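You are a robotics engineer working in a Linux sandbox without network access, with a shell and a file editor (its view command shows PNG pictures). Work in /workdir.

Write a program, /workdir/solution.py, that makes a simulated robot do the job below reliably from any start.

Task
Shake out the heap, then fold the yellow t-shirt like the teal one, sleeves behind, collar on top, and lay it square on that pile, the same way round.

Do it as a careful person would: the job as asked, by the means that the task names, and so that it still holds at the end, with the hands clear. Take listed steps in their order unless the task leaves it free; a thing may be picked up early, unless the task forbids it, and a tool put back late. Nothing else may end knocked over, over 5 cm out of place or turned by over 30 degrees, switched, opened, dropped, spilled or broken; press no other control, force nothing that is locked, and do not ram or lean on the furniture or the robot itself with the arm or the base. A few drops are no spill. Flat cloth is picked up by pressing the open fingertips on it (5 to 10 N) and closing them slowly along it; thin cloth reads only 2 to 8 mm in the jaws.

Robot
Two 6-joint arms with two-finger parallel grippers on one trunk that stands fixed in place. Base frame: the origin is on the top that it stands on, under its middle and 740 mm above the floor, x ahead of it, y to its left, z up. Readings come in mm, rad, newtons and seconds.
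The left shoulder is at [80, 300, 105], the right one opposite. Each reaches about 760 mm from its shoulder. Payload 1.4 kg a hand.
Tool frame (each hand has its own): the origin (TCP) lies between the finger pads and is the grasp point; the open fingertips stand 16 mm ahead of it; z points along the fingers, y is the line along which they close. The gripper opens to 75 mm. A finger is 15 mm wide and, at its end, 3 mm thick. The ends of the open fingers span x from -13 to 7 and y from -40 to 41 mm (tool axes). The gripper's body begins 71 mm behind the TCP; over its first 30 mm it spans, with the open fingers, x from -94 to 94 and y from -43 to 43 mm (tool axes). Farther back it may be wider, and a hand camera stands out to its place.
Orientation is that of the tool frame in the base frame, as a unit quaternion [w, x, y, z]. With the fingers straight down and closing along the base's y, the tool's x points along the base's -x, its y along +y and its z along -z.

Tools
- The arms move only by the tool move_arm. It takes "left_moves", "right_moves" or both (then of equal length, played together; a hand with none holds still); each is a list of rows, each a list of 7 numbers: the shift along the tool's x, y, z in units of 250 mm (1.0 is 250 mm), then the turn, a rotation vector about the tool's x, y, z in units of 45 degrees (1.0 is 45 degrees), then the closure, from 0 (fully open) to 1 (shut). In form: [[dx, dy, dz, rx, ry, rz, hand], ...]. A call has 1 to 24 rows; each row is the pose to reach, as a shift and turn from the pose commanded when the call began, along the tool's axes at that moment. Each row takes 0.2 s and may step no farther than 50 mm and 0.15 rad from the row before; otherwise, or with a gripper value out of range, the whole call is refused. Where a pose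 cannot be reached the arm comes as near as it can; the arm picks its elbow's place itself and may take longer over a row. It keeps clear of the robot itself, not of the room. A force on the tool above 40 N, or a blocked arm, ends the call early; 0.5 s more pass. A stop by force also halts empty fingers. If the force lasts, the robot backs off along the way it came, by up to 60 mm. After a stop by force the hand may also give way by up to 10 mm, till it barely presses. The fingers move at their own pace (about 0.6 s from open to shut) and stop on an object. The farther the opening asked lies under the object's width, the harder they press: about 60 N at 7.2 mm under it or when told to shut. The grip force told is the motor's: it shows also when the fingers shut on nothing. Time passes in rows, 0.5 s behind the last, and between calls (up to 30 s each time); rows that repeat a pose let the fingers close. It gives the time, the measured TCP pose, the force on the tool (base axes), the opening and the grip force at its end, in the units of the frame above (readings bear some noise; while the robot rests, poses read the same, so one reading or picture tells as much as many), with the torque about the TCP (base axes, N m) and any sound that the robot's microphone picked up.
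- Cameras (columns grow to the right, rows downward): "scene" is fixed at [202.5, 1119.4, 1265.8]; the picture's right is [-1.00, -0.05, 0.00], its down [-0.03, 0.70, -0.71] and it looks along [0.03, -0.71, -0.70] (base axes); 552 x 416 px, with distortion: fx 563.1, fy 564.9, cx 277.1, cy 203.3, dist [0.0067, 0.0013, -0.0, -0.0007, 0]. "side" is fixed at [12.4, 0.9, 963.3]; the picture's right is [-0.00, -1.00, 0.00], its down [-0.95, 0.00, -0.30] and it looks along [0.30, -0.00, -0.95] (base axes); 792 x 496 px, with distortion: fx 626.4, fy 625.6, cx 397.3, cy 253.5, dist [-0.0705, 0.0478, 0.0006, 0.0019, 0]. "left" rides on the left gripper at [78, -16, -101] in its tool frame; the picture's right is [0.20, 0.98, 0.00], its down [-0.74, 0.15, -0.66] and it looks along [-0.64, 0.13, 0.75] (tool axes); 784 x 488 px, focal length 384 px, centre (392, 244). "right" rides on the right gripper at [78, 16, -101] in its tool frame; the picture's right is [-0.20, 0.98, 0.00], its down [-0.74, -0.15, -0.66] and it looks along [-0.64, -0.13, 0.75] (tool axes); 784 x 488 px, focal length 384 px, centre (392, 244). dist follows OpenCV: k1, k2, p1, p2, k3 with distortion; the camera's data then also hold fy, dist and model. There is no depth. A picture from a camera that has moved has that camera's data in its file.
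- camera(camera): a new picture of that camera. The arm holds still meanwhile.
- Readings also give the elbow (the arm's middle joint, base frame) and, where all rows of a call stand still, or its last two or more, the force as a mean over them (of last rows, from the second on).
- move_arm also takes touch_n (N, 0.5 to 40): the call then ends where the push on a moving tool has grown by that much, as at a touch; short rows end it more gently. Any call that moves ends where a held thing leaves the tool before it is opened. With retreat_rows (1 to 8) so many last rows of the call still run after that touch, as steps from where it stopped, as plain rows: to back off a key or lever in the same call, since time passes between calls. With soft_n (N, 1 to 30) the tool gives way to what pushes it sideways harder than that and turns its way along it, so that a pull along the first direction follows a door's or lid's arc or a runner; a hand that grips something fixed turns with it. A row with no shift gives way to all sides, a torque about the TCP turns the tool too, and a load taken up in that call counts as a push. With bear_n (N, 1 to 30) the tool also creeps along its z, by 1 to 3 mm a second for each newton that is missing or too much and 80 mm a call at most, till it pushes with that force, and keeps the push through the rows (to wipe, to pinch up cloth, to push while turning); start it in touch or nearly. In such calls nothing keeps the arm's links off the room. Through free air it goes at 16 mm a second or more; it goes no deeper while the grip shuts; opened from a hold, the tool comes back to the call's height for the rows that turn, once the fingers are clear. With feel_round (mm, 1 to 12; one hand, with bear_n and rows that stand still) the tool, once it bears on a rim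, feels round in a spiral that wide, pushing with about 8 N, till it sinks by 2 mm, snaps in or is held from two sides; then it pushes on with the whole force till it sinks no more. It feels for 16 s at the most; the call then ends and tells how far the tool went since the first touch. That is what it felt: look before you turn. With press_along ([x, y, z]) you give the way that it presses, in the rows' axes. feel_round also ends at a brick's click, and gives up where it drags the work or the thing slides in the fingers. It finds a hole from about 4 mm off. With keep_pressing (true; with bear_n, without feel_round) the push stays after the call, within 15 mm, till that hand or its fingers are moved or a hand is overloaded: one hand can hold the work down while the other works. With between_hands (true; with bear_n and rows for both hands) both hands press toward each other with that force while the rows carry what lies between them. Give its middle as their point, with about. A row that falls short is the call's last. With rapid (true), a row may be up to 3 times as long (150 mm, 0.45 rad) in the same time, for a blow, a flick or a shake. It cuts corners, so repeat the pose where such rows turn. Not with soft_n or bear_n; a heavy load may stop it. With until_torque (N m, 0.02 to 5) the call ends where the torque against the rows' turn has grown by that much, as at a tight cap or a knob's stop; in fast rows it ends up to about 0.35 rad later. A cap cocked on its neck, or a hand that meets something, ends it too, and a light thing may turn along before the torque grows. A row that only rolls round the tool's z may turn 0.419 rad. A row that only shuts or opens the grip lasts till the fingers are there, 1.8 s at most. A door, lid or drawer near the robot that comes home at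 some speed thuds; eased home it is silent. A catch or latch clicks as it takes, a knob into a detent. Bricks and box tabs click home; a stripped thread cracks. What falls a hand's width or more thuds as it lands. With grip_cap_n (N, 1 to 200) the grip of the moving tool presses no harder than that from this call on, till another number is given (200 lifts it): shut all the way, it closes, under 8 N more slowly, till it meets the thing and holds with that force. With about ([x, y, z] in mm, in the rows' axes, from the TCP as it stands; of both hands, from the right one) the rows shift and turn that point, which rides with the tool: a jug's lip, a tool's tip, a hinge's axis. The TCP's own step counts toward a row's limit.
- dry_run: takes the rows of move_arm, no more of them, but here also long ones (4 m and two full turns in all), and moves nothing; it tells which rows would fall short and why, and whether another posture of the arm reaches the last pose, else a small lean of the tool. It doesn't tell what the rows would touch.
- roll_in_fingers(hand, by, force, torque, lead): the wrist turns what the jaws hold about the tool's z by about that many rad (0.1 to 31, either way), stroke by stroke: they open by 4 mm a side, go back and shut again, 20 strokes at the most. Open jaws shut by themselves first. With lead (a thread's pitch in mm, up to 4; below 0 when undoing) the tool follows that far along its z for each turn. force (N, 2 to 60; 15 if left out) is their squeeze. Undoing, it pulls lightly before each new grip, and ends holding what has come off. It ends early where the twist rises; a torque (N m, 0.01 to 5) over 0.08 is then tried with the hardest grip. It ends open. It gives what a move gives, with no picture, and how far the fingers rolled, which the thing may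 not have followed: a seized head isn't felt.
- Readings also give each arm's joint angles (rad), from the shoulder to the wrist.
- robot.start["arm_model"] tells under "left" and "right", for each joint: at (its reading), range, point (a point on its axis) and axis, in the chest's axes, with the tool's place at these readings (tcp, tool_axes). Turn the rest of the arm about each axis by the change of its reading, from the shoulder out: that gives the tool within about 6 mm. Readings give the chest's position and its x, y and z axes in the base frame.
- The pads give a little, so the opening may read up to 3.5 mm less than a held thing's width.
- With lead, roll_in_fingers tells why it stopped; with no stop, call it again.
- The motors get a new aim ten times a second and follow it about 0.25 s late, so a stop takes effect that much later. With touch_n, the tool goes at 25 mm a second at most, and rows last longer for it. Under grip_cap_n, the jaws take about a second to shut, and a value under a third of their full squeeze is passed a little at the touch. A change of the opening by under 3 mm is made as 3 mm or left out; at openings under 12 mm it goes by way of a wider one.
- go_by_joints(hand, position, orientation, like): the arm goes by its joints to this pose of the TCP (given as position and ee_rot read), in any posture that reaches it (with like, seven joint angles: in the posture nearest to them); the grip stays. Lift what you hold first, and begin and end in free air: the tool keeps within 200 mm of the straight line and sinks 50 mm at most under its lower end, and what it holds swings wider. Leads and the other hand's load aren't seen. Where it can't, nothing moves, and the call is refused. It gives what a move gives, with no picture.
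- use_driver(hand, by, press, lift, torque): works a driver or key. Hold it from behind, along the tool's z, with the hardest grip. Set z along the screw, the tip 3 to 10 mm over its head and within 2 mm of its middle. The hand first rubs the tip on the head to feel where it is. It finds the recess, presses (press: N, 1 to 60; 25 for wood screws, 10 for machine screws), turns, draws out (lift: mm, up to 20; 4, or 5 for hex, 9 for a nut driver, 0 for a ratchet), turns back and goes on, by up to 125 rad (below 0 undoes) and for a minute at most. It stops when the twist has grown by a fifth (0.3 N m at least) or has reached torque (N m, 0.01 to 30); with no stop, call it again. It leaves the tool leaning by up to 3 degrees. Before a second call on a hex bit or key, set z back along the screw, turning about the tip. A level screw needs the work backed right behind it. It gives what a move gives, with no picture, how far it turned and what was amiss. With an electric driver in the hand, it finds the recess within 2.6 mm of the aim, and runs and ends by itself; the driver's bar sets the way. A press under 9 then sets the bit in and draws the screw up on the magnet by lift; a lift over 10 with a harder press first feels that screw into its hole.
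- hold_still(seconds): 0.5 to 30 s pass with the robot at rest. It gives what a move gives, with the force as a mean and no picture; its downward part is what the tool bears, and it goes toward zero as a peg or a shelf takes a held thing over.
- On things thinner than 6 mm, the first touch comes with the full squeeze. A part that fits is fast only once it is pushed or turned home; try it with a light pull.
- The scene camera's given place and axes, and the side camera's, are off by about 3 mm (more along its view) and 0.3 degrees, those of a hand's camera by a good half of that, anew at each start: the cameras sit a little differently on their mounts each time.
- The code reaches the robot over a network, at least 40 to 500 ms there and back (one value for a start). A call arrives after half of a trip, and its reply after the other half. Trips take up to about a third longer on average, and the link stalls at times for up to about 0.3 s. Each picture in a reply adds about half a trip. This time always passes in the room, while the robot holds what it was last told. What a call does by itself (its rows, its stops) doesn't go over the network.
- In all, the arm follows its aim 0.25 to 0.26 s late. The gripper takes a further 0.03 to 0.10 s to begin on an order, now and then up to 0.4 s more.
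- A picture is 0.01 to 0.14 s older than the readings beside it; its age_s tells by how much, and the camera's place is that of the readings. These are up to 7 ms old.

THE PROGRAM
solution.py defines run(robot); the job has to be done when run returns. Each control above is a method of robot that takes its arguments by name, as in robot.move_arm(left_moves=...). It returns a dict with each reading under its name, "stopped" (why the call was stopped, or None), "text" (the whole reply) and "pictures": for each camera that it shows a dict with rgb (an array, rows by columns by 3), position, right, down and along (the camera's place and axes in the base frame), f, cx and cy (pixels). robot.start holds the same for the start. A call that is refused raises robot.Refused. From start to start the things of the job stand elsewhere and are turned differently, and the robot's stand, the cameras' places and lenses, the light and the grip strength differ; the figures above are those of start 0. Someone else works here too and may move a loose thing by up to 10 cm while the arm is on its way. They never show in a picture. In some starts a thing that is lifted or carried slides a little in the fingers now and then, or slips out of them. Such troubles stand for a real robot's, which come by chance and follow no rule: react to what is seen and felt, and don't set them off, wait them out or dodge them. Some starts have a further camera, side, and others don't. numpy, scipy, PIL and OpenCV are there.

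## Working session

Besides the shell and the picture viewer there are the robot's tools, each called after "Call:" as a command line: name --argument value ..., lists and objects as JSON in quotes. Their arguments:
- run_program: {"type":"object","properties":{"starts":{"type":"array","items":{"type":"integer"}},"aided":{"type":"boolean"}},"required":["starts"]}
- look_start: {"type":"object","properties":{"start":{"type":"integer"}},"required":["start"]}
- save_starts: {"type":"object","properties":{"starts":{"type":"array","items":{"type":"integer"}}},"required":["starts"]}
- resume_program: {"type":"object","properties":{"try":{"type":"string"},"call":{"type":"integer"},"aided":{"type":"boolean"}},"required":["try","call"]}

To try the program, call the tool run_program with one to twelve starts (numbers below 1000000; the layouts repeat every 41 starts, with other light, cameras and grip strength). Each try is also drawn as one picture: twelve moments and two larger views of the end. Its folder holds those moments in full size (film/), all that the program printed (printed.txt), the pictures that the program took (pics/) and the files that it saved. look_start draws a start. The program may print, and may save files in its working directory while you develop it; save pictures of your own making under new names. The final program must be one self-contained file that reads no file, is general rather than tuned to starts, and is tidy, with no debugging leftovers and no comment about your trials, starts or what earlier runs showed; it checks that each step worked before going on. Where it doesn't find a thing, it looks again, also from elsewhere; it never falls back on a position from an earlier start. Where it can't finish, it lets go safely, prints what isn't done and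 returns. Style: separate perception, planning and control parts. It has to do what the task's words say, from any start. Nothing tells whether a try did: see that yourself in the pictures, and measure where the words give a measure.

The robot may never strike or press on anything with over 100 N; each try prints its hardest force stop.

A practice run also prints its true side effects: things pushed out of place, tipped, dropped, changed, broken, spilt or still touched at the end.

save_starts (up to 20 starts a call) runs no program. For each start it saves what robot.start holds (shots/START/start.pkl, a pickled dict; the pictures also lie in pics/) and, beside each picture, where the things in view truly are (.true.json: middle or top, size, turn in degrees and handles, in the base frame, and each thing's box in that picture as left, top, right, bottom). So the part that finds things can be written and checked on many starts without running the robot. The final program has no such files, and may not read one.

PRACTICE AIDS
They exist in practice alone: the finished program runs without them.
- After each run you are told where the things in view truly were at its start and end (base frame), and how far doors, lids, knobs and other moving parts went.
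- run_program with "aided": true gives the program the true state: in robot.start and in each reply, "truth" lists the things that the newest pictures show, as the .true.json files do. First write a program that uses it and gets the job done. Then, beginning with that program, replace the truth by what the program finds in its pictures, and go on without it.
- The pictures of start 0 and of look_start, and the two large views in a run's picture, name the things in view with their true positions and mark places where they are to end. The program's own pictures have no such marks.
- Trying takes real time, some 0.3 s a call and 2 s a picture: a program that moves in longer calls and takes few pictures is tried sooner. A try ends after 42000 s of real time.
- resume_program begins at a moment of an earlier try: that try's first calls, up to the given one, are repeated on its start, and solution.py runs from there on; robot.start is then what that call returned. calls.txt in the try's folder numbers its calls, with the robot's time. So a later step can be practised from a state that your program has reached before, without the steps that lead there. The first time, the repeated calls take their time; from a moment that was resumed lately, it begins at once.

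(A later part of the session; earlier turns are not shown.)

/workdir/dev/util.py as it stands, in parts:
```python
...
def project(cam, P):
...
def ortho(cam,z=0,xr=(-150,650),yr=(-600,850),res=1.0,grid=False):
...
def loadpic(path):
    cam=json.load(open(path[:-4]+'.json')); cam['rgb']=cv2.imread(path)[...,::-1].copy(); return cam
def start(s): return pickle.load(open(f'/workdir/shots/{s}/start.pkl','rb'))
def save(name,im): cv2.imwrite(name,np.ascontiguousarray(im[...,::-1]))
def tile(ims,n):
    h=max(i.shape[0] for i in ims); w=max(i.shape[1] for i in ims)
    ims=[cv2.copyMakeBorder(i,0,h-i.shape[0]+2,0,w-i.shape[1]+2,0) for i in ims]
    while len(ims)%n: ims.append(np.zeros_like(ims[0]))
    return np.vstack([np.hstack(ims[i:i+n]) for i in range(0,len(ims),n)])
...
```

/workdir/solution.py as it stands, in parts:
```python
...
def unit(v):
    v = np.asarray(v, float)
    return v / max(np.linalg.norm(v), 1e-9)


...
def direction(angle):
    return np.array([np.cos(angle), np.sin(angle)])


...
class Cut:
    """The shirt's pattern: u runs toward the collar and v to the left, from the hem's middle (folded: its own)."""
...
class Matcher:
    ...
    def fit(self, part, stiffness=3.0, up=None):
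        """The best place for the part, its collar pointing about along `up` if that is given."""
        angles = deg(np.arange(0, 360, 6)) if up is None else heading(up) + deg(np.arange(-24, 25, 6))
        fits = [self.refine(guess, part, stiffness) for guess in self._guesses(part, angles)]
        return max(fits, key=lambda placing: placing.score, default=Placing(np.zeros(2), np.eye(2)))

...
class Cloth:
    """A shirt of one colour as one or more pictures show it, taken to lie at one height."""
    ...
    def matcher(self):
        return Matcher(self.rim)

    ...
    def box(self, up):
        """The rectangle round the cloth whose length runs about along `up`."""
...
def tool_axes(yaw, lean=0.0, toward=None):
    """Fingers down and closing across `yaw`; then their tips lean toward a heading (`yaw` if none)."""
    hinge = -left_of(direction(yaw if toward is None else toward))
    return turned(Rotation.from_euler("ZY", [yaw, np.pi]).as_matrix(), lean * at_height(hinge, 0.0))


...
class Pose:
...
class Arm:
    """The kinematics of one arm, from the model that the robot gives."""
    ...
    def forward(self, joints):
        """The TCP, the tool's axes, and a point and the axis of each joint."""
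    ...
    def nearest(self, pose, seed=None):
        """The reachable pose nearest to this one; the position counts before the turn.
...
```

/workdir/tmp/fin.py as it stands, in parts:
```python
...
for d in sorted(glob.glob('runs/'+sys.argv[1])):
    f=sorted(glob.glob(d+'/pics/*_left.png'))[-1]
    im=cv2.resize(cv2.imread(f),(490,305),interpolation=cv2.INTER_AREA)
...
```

View /workdir/tmp/b.png

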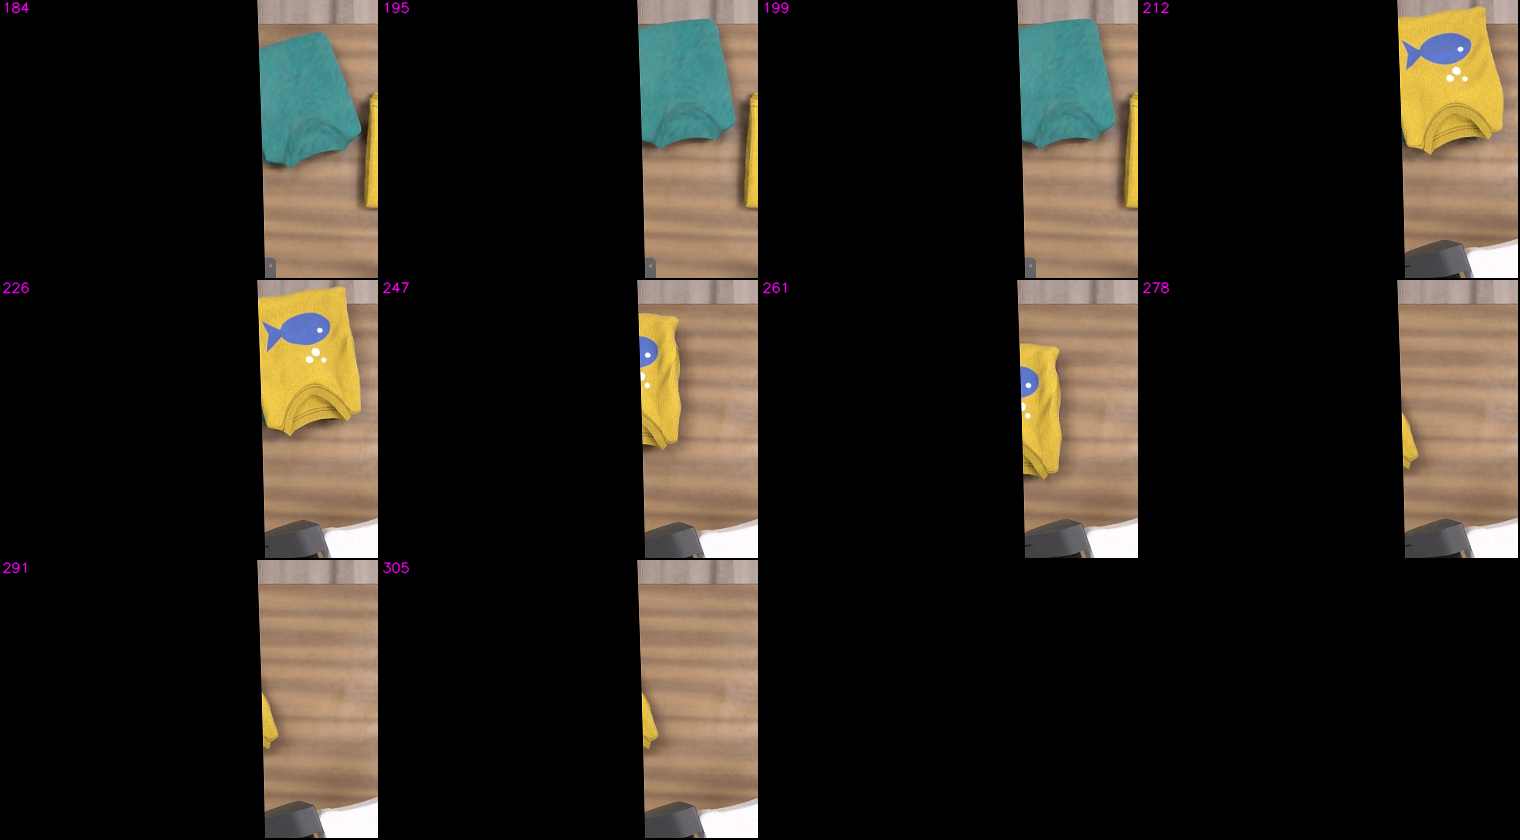

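View /workdir/tmp/a.png

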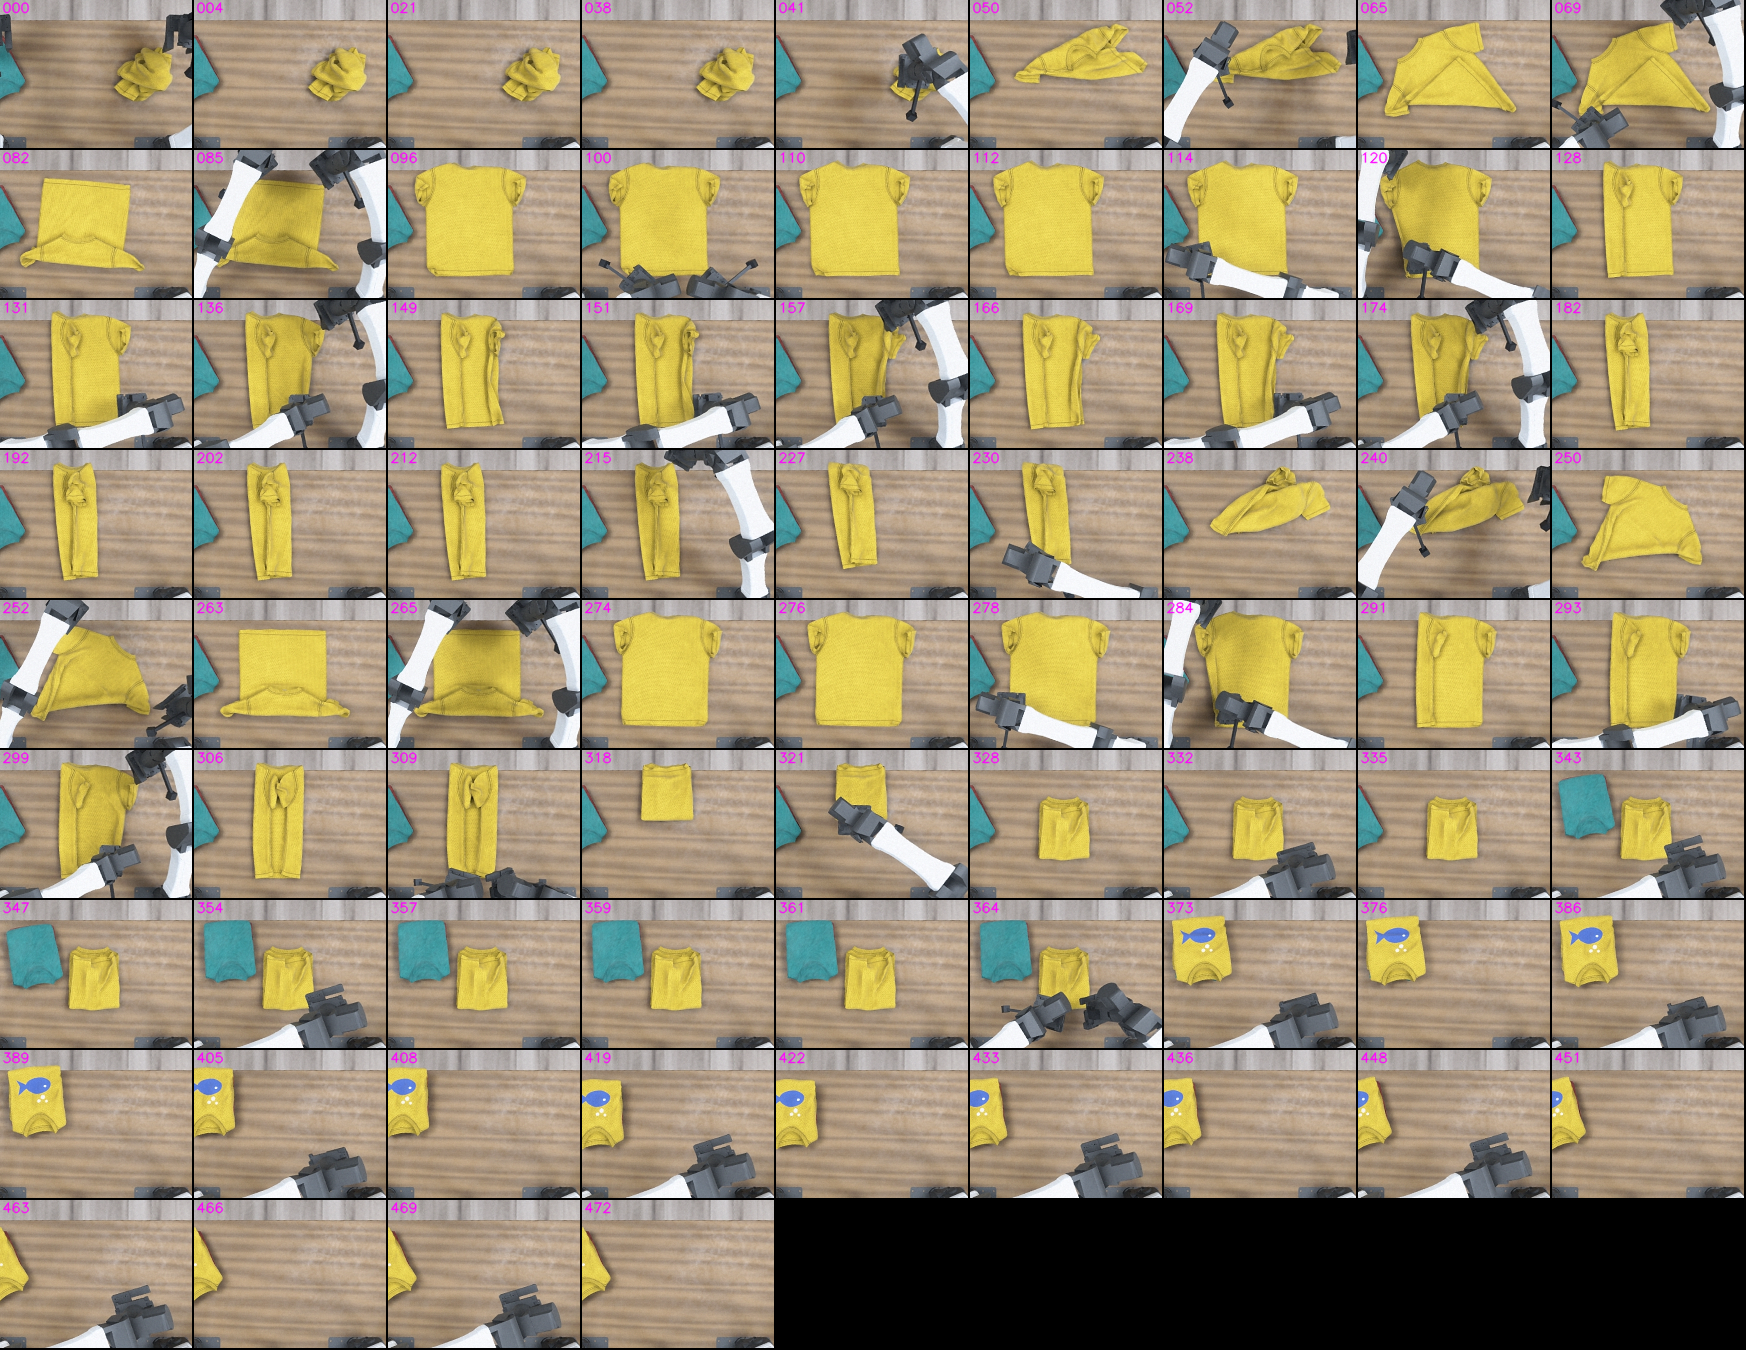

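```bash
cd /workdir && sed -n '96,136p' runs/067_start104982/calls.txt | awk '{printf "%s:%s%s ", $1, $2, ($4=="camera"?"C":($4=="go_by_joints"?"J":""))}'; echo; ls runs/067_start104982/pics | grep png | sed -n '25,40p' | tr '\n' ' '; python3 - <<'E'
import sys; sys.path[:0]=['/workdir/dev','/workdir']
from util import *
import solution as S, json
seen={}
for f in sorted(glob.glob('/workdir/runs/*/pics/000_side.png'))+sorted(glob.glob('/workdir/shots/*/pics/000_side.png')):
    n=int(f.split('/pics')[0].split('start')[-1].split('/')[-1].split('_')[0])
    if n in seen: continue
    p=loadpic(f); h,w=p['rgb'].shape[:2]
    def ok(P): 
        q=S.project(p,np.array(P,float)); return (q>=1).all(-1)&(q<=[w-2,h-2]).all(-1)
    ys=np.arange(-800,900,10); o=ok([(330,y,30) for y in ys]); xs=np.arange(-100,900,10); ox=ok([(x,0,0) for x in xs])
    seen[n]=(ys[o].min(),ys[o].max(),xs[ox].min(),xs[ox].max(),np.round(p['position']).astype(int).tolist(),round(p['f']),w,h)
print(len(seen)); A=np.array([v[:4] for v in seen.values()]); print(np.percentile(A,[0,2,5,10,25,50,75,90,100],axis=0).T)
for n,v in sorted(seen.items(),key=lambda kv:kv[1][1])[:14]: print(n,n%41,*v)
print(*[(n,)+v for n,v in sorted(seen.items(),key=lambda kv:-kv[1][0])[:4]],sep='\n')
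E
```

```text
96:226.9 97:230.4 98:232.7 99:234.7 100:238.2 101:238.4C 102:243.2 103:243.3C 104:245.8 105:248.2 106:249.9 107:254.0 108:254.2C 109:256.7 110:259.3 111:263.2 112:265.6 113:267.1 114:268.4 115:269.4 116:274.9 117:275.8J 118:276.7J 119:276.9C 120:281.5 121:281.7C 122:284.1 123:286.5 124:288.2 125:292.5 126:292.7C 127:294.2 128:295.6 129:297.1 130:298.2 131:299.3 132:300.7 133:306.0 134:306.9J 135:307.1C 136:311.7 
110_side.png 112_side.png 114_side.png 120_side.png 128_side.png 131_side.png 136_side.png 149_side.png 151_side.png 157_side.png 166_side.png 169_side.png 174_side.png 182_side.png 192_side.png 202_side.png 169
[[-800. -800. -800. -800. -700. -640. -520. -398. -250.]
 [ 220.  370.  398.  474.  580.  630.  730.  860.  890.]
 [-100. -100. -100. -100. -100. -100.  -60.  -40.   50.]
 [ 590.  650.  684.  730.  780.  890.  890.  890.  890.]]
829 9 -690 220 -100 810 [172, 285, 943] 626 792 496
38 38 -800 290 -100 590 [488, 178, 928] 626 792 496
186 22 -800 360 -60 890 [177, 147, 974] 626 792 496
155 32 -560 370 -100 890 [178, 180, 974] 622 792 496
1000 16 -680 370 -100 890 [215, 142, 979] 543 792 496
77777 0 -530 380 -100 890 [212, 141, 985] 587 792 496
170 6 -800 380 10 890 [115, 185, 956] 626 792 496
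43 2 -530 390 -100 890 [222, 100, 992] 601 792 496
103 21 -600 390 -100 890 [243, 59, 990] 585 792 496
16 16 -660 410 -100 890 [243, 142, 980] 476 792 496
419865 25 -630 420 -100 890 [230, 130, 985] 472 792 496
169 5 -520 430 -100 890 [207, 87, 991] 547 792 496
104982 22 -690 430 -100 890 [272, 147, 978] 451 792 496
1 1 -670 440 -100 890 [332, 97, 980] 447 792 496
(5, np.int64(-250), np.int64(750), np.int64(-100), np.int64(700), [412, -107, 964], 626, 792, 496)
(137, np.int64(-250), np.int64(700), np.int64(-100), np.int64(830), [113, -301, 929], 626, 792, 496)
(160, np.int64(-270), np.int64(670), np.int64(-100), np.int64(860), [97, -232, 953], 626, 792, 496)
(2009, np.int64(-280), np.int64(600), np.int64(-100), np.int64(850), [309, -272, 947], 626, 792, 496)
```

```bash
cd /workdir && grep -h "fit RIGHT" runs/06[456]*/log.txt | awk '{print $3}' | sort | tr '\n' ' '; cat > tmp/t.py <<'E'
import sys; sys.path[:0]=['/workdir/dev','/workdir']
from util import *
import solution as S
for k in (128,149,166,182):
    c=S.Cloth([loadpic(f'/workdir/runs/067_start104982/pics/{k}_side.png')],S.is_yellow,4.0); p=c.matcher.fit(S.Cut.RIGHT_SIDE,up=S.AHEAD); b=c.box(S.AHEAD)
    print(k,round(p.score,2),p.origin.round(),round(c.area),round(b.length),round(b.width),round(b.overhang))
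for d in sorted(glob.glob('/workdir/runs/067_*')):
    n=len(glob.glob(d+'/pics/*_left.png')); print(d.split('start')[-1],n,end='; ')
ims=[]
for f in sorted(glob.glob('/workdir/runs/067_start829/pics/*_left.png'))[5:]:
    im=ortho(loadpic(f),z=58,xr=(120,560),yr=(130,570),res=2.0).copy(); cv2.putText(im,f[-12:-9],(2,12),0,0.45,(255,0,255),1,cv2.LINE_AA); ims.append(im)
save('/workdir/tmp/a.png',tile(ims,6))
E
python3 tmp/t.py
```

```text
0.83 0.85 0.86 0.87 0.88 0.88 0.89 0.89 0.89 0.89 0.89 0.89 0.89 0.9 0.9 0.9 0.9 0.9 0.9 0.91 0.91 0.92 0.92 0.93 0.93 0.93 0.95 0.95 0.95 0.95 0.95 0.95 0.96 0.96 0.96 0.98 0.99 128 0.89 [133.   7.] 104684 423 252 39
149 0.78 [128.  38.] 86114 421 214 22
166 0.83 [127.  41.] 91282 424 244 38
182 0.62 [120.  95.] 61186 429 152 4
104982 5; 13137 5; 1651 5; 209 5; 209943 5; 26259 5; 3294 5; 418 5; 419865 5; 52501 5; 6576 5; 829 17; 
```

View /workdir/tmp/a.png

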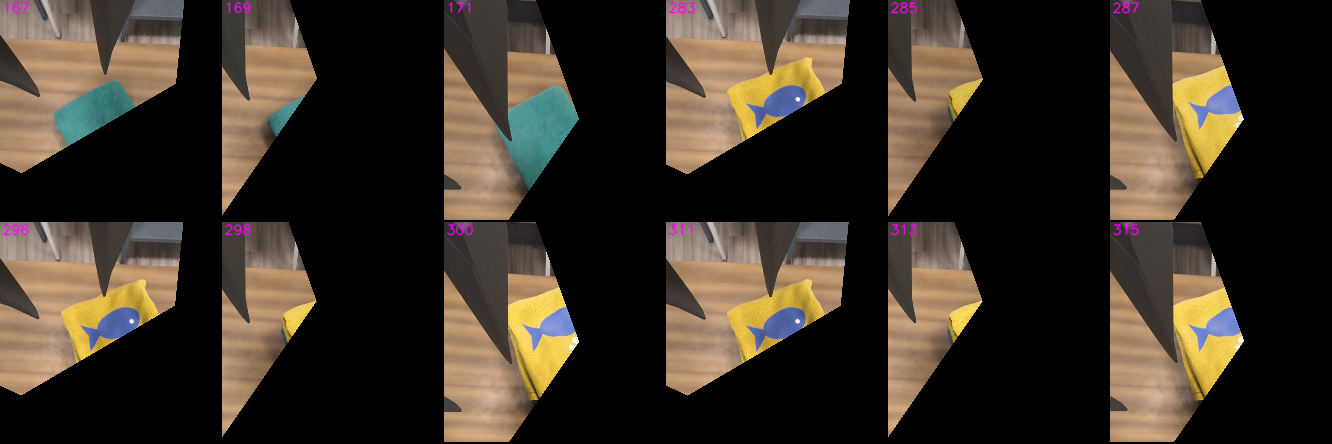

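```bash
cd /workdir && cat > tmp/views.py <<'E'
import sys,pickle; sys.path[:0]=['/workdir/dev','/workdir']
from util import *
import solution as S
from itertools import product
st=pickle.load(open('/workdir/shots/19/start.pkl','rb')); arm=S.Arm(st['arm_model']['left'],np.array(st['chest position']))
p0=loadpic(sorted(glob.glob('/workdir/runs/067_start829/pics/*_left.png'))[5]); g=p0['rgb'].astype(float)
import scipy.ndimage as ni
M=np.median([loadpic(f)['rgb'].max(-1) for f in sorted(glob.glob('/workdir/runs/065_start1*/pics/*_left.png')) if f==sorted(glob.glob(f.rsplit('/',1)[0]+'/*_left.png'))[-1]],axis=0)
free=np.ones((488,784),np.uint8)
for poly in ([(275,150),(300,170),(245,400),(490,400),(485,190),(510,190),(670,420),(670,488),(100,488),(30,330),(200,260)],): cv2.fillPoly(free,[np.array(poly)],0)
im=p0['rgb'].copy(); im[free==0]//=2; 
X,Y=np.meshgrid(np.arange(70,490,15.),np.arange(190,700,15.)); P=np.c_[X.ravel(),Y.ravel(),np.full(X.size,50.)]
H=[(189,538),(203,531),(244,570),(220,561),(351,460),(340,322),(260,313),(284,352),(287,424),(229,481),(326,460),(370,250)]
W=np.sum([np.linalg.norm(P[:,:2]-h,axis=1)<140 for h in H],0)>0; P=P[W]
C=[]
for r,b,z,roll,lean,side in product((120,180,240,300,360),(-30,-10,10,30,50,70),(220,280,340),(-100,-60,0,60,100),(0,20,40,60),(-60,-30,0,30,60)):
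    if lean==0 and side: continue
    xy=arm.foot+r*S.direction(np.radians(b)); 
    C.append((xy[0],xy[1],z,b+roll,lean,b+side))
rows=[]
for c in C:
    ax=S.tool_axes(*np.radians(c[3:])); pos=np.array(c[:3])+ax@[78,-16,-101]
    pic=dict(position=pos,along=ax@S.unit([-.64,.13,.75]),right=ax@S.unit([.2,.98,0]),down=ax@S.unit([-.74,.15,-.66]),f=384,cx=392,cy=244)
    q=S.project(pic,P); ok=(q>=8).all(1)&(q<=[775,479]).all(1); qi=np.clip(q,0,[783,487]).astype(int); ok&=free[qi[:,1],qi[:,0]]>0
    tilt=np.degrees(np.arctan2(np.linalg.norm(P[:,:2]-pos[:2],axis=1),pos[2]-50))
    if ok.mean()>0.3 and not (ok&(tilt>52)).mean()>0.06: rows.append((ok.mean(),c,ok*np.clip((60-tilt)/30,0,1)))
rows.sort(key=lambda r:-r[2].mean()); good=[]
for m,c,v in rows[:1500]:
    pose=S.Pose(np.array(c[:3]),S.tool_axes(*np.radians(c[3:]))); j,_,sh=arm.nearest(pose)
    if sh[0]<1.5 and sh[1]<0.02:
        pts=arm.forward(j)[2]
        if pts[2,0]>-40: good.append((c,v,j,pts[2]))
print(len(rows),len(good)); cur=np.zeros(len(P))
for k in range(4):
    c,v,j,e=max(good,key=lambda g:np.maximum(cur,g[1]).sum()); cur=np.maximum(cur,v); print(np.round(c).tolist(),round((v>0).mean(),2),round((cur>0).mean(),3),round(cur.mean(),3),j.round(2),e.round())
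save('/workdir/tmp/a.png',im)
E
timeout 550 python3 tmp/views.py
```

```text
2130 189
[320.0, 450.0, 340.0, 130.0, 40.0, 0.0] 0.64 0.641 0.634 [-0.95 -0.13  1.32  1.49  1.02  1.46] [ 52. 288. 367.]
[296.0, 342.0, 280.0, 110.0, 40.0, -20.0] 0.63 0.817 0.809 [-0.75 -0.39  1.76  1.41  0.96  1.29] [  1. 245. 349.]
[163.0, 582.0, 340.0, -30.0, 40.0, 100.0] 0.4 0.958 0.956 [-0.79 -0.13  1.32  1.49  2.12 -1.46] [ 50. 290. 367.]
[356.0, 248.0, 340.0, 90.0, 40.0, -10.0] 0.54 0.999 0.995 [-0.05 -0.27  1.39  1.33  1.43  1.57] [ 11. 297. 360.]
```

View /workdir/tmp/a.png

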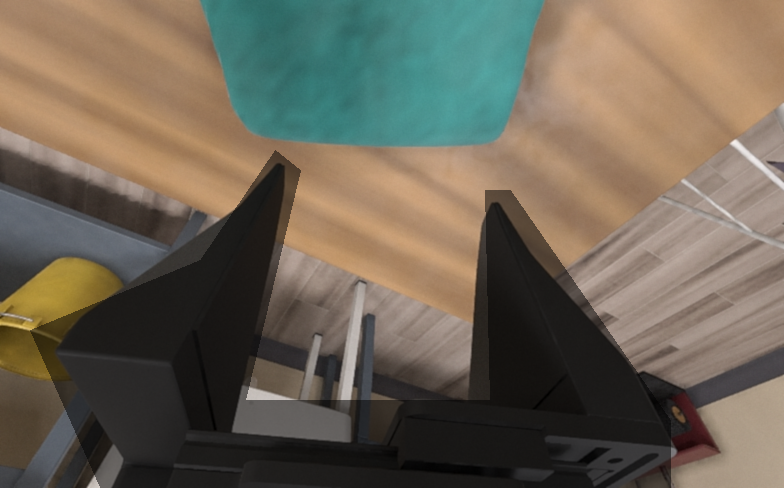

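```bash
cd /workdir && wc -l src/*.py && cat src/00_head.py src/10_vision.py
```

```text
   53 src/00_head.py
   94 src/10_vision.py
  303 src/15_shirt.py
   77 src/17_calibration.py
  229 src/20_arms.py
  435 src/30_plans.py
  299 src/40_control.py
  259 src/50_job.py
 1749 total
"""Shake out a crumpled t-shirt, fold it like the ones on the pile and lay it on that pile.

Units are mm, rad and N in the robot's base frame, unless a name says otherwise.
"""
from contextlib import suppress
from copy import copy
from dataclasses import dataclass, field, replace
from functools import cache, cached_property
from itertools import groupby, product, takewhile

import cv2
import numpy as np
from scipy import ndimage
from scipy.spatial import cKDTree
from scipy.spatial.transform import Rotation

cv2.setNumThreads(1)

HANDS = ("left", "right")
SIDE = {"left": 1, "right": -1}
AHEAD = np.array([1.0, 0.0])
TABLE_END = 530.0
PILE_HEIGHT = 42.0
deg = np.radians


class GiveUp(Exception):
    """The job can't be finished; the message tells why."""


def unit(v):
    v = np.asarray(v, float)
    return v / max(np.linalg.norm(v), 1e-9)


def heading(v):
    return float(np.arctan2(v[1], v[0]))


def direction(angle):
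    return np.array([np.cos(angle), np.sin(angle)])


def left_of(v):
    return np.array([-v[1], v[0]], float)


def wrap(angle):
    return (angle + np.pi) % (2 * np.pi) - np.pi


def at_height(xy, z):
    return np.array([xy[0], xy[1], z], float)


# ----------------------------------------------------------------------------------------------
# Perception: cameras and colours
# ----------------------------------------------------------------------------------------------

def project(picture, points):
    """Pixels of points in the base frame; those behind the camera land far outside."""
    offset = np.asarray(points, float) - picture["position"]
    depth = offset @ picture["along"]
    x, y = (offset @ picture[axis] / np.maximum(depth, 1.0) for axis in ("right", "down"))
    hidden = (depth <= 1.0) | (x * x + y * y > 2.0)
    if picture.get("dist") is not None:
        k1, k2, p1, p2, k3 = picture["dist"]
        r2 = x * x + y * y
        gain = 1 + r2 * (k1 + r2 * (k2 + r2 * k3))
        x, y = (x * gain + 2 * p1 * x * y + p2 * (r2 + 2 * x * x),
                y * gain + 2 * p2 * x * y + p1 * (r2 + 2 * y * y))
    pixels = np.stack([picture["f"] * x + picture["cx"], picture.get("fy", picture["f"]) * y + picture["cy"]], -1)
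    pixels[hidden] = -1e4
    return pixels


class Map:
    """A grid over the table as seen from above: rows run along -x and columns along -y."""

    FAR, NEAR, LEFT, RIGHT, CELL = 600.0, 0.0, 760.0, -520.0, 1.5
    SHAPE = (int((FAR - NEAR) / CELL), int((LEFT - RIGHT) / CELL))

    @classmethod
    def points(cls, cells):
        """Base x, y of (row, column) pairs."""
        return np.array([cls.FAR, cls.LEFT]) - cls.CELL * np.asarray(cells, float)

    @classmethod
    def cells(cls, points):
        return (np.array([cls.FAR, cls.LEFT]) - np.asarray(points, float)[..., :2]) / cls.CELL

    @classmethod
    def read(cls, layer, points):
        """The values of a layer of the map at these points."""
        cells = np.moveaxis(cls.cells(np.atleast_2d(points)), -1, 0)
        return ndimage.map_coordinates(layer.astype(np.float32), cells, order=1)

    @classmethod
    @cache
    def grid(cls, height=0.0, step=1):
        """The points of every step-th cell, at this height."""
        points = cls.points(np.moveaxis(np.indices(cls.SHAPE), 0, -1)[::step, ::step])
        return np.dstack([points, np.full(points.shape[:2], height)])

    @classmethod
    def draw(cls, picture, height, step=1):
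        """The picture laid on the level plane at this height, and which cells it covers."""
        pixels = project(picture, cls.grid(height, step)).astype(np.float32)
        rgb = cv2.remap(picture["rgb"], pixels[..., 0], pixels[..., 1], cv2.INTER_CUBIC)
        rows, columns = picture["rgb"].shape[:2]
        return rgb, np.all((pixels >= 1) & (pixels <= [columns - 2, rows - 2]), axis=-1)


def chroma(rgb):
    """Log ratios red/green and green/blue, which hardly change with light and shade."""
    log = np.log(cv2.GaussianBlur(rgb.astype(np.float32), (0, 0), 0.8) + 4.0)
    return log[..., 0] - log[..., 1], log[..., 1] - log[..., 2]


def is_yellow(rgb):
    """The yellow shirt, with its blue print."""
    red, yellow = chroma(rgb)
    plain, blue = (yellow - 0.6 * red > 0.46) & (red > -0.15), is_blue(rgb)
    return plain | ndimage.binary_closing(plain | blue, iterations=4) & ndimage.binary_dilation(blue, iterations=6)


def is_teal(rgb):
    red, yellow = chroma(rgb)
    return (red < -0.25) & (np.abs(yellow) < 0.35)


def is_blue(rgb):
    return chroma(rgb)[1] < -0.3


def dark_lines(rgb):
    """How strongly each cell lies on a thin dark line, such as a seam."""
    log = np.log(rgb[..., :2].astype(np.float32).sum(-1) + 4.0)
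    rr, rc, cc = (ndimage.gaussian_filter(log, 1.0, order=order) for order in ((2, 0), (1, 1), (0, 2)))
    return (rr + cc) / 2 + np.hypot((rr - cc) / 2, rc)


def largest_part(mask):
    labels, count = ndimage.label(mask)
    if count == 0:
        return mask
    return labels == 1 + np.argmax(np.bincount(labels.ravel())[1:])
```

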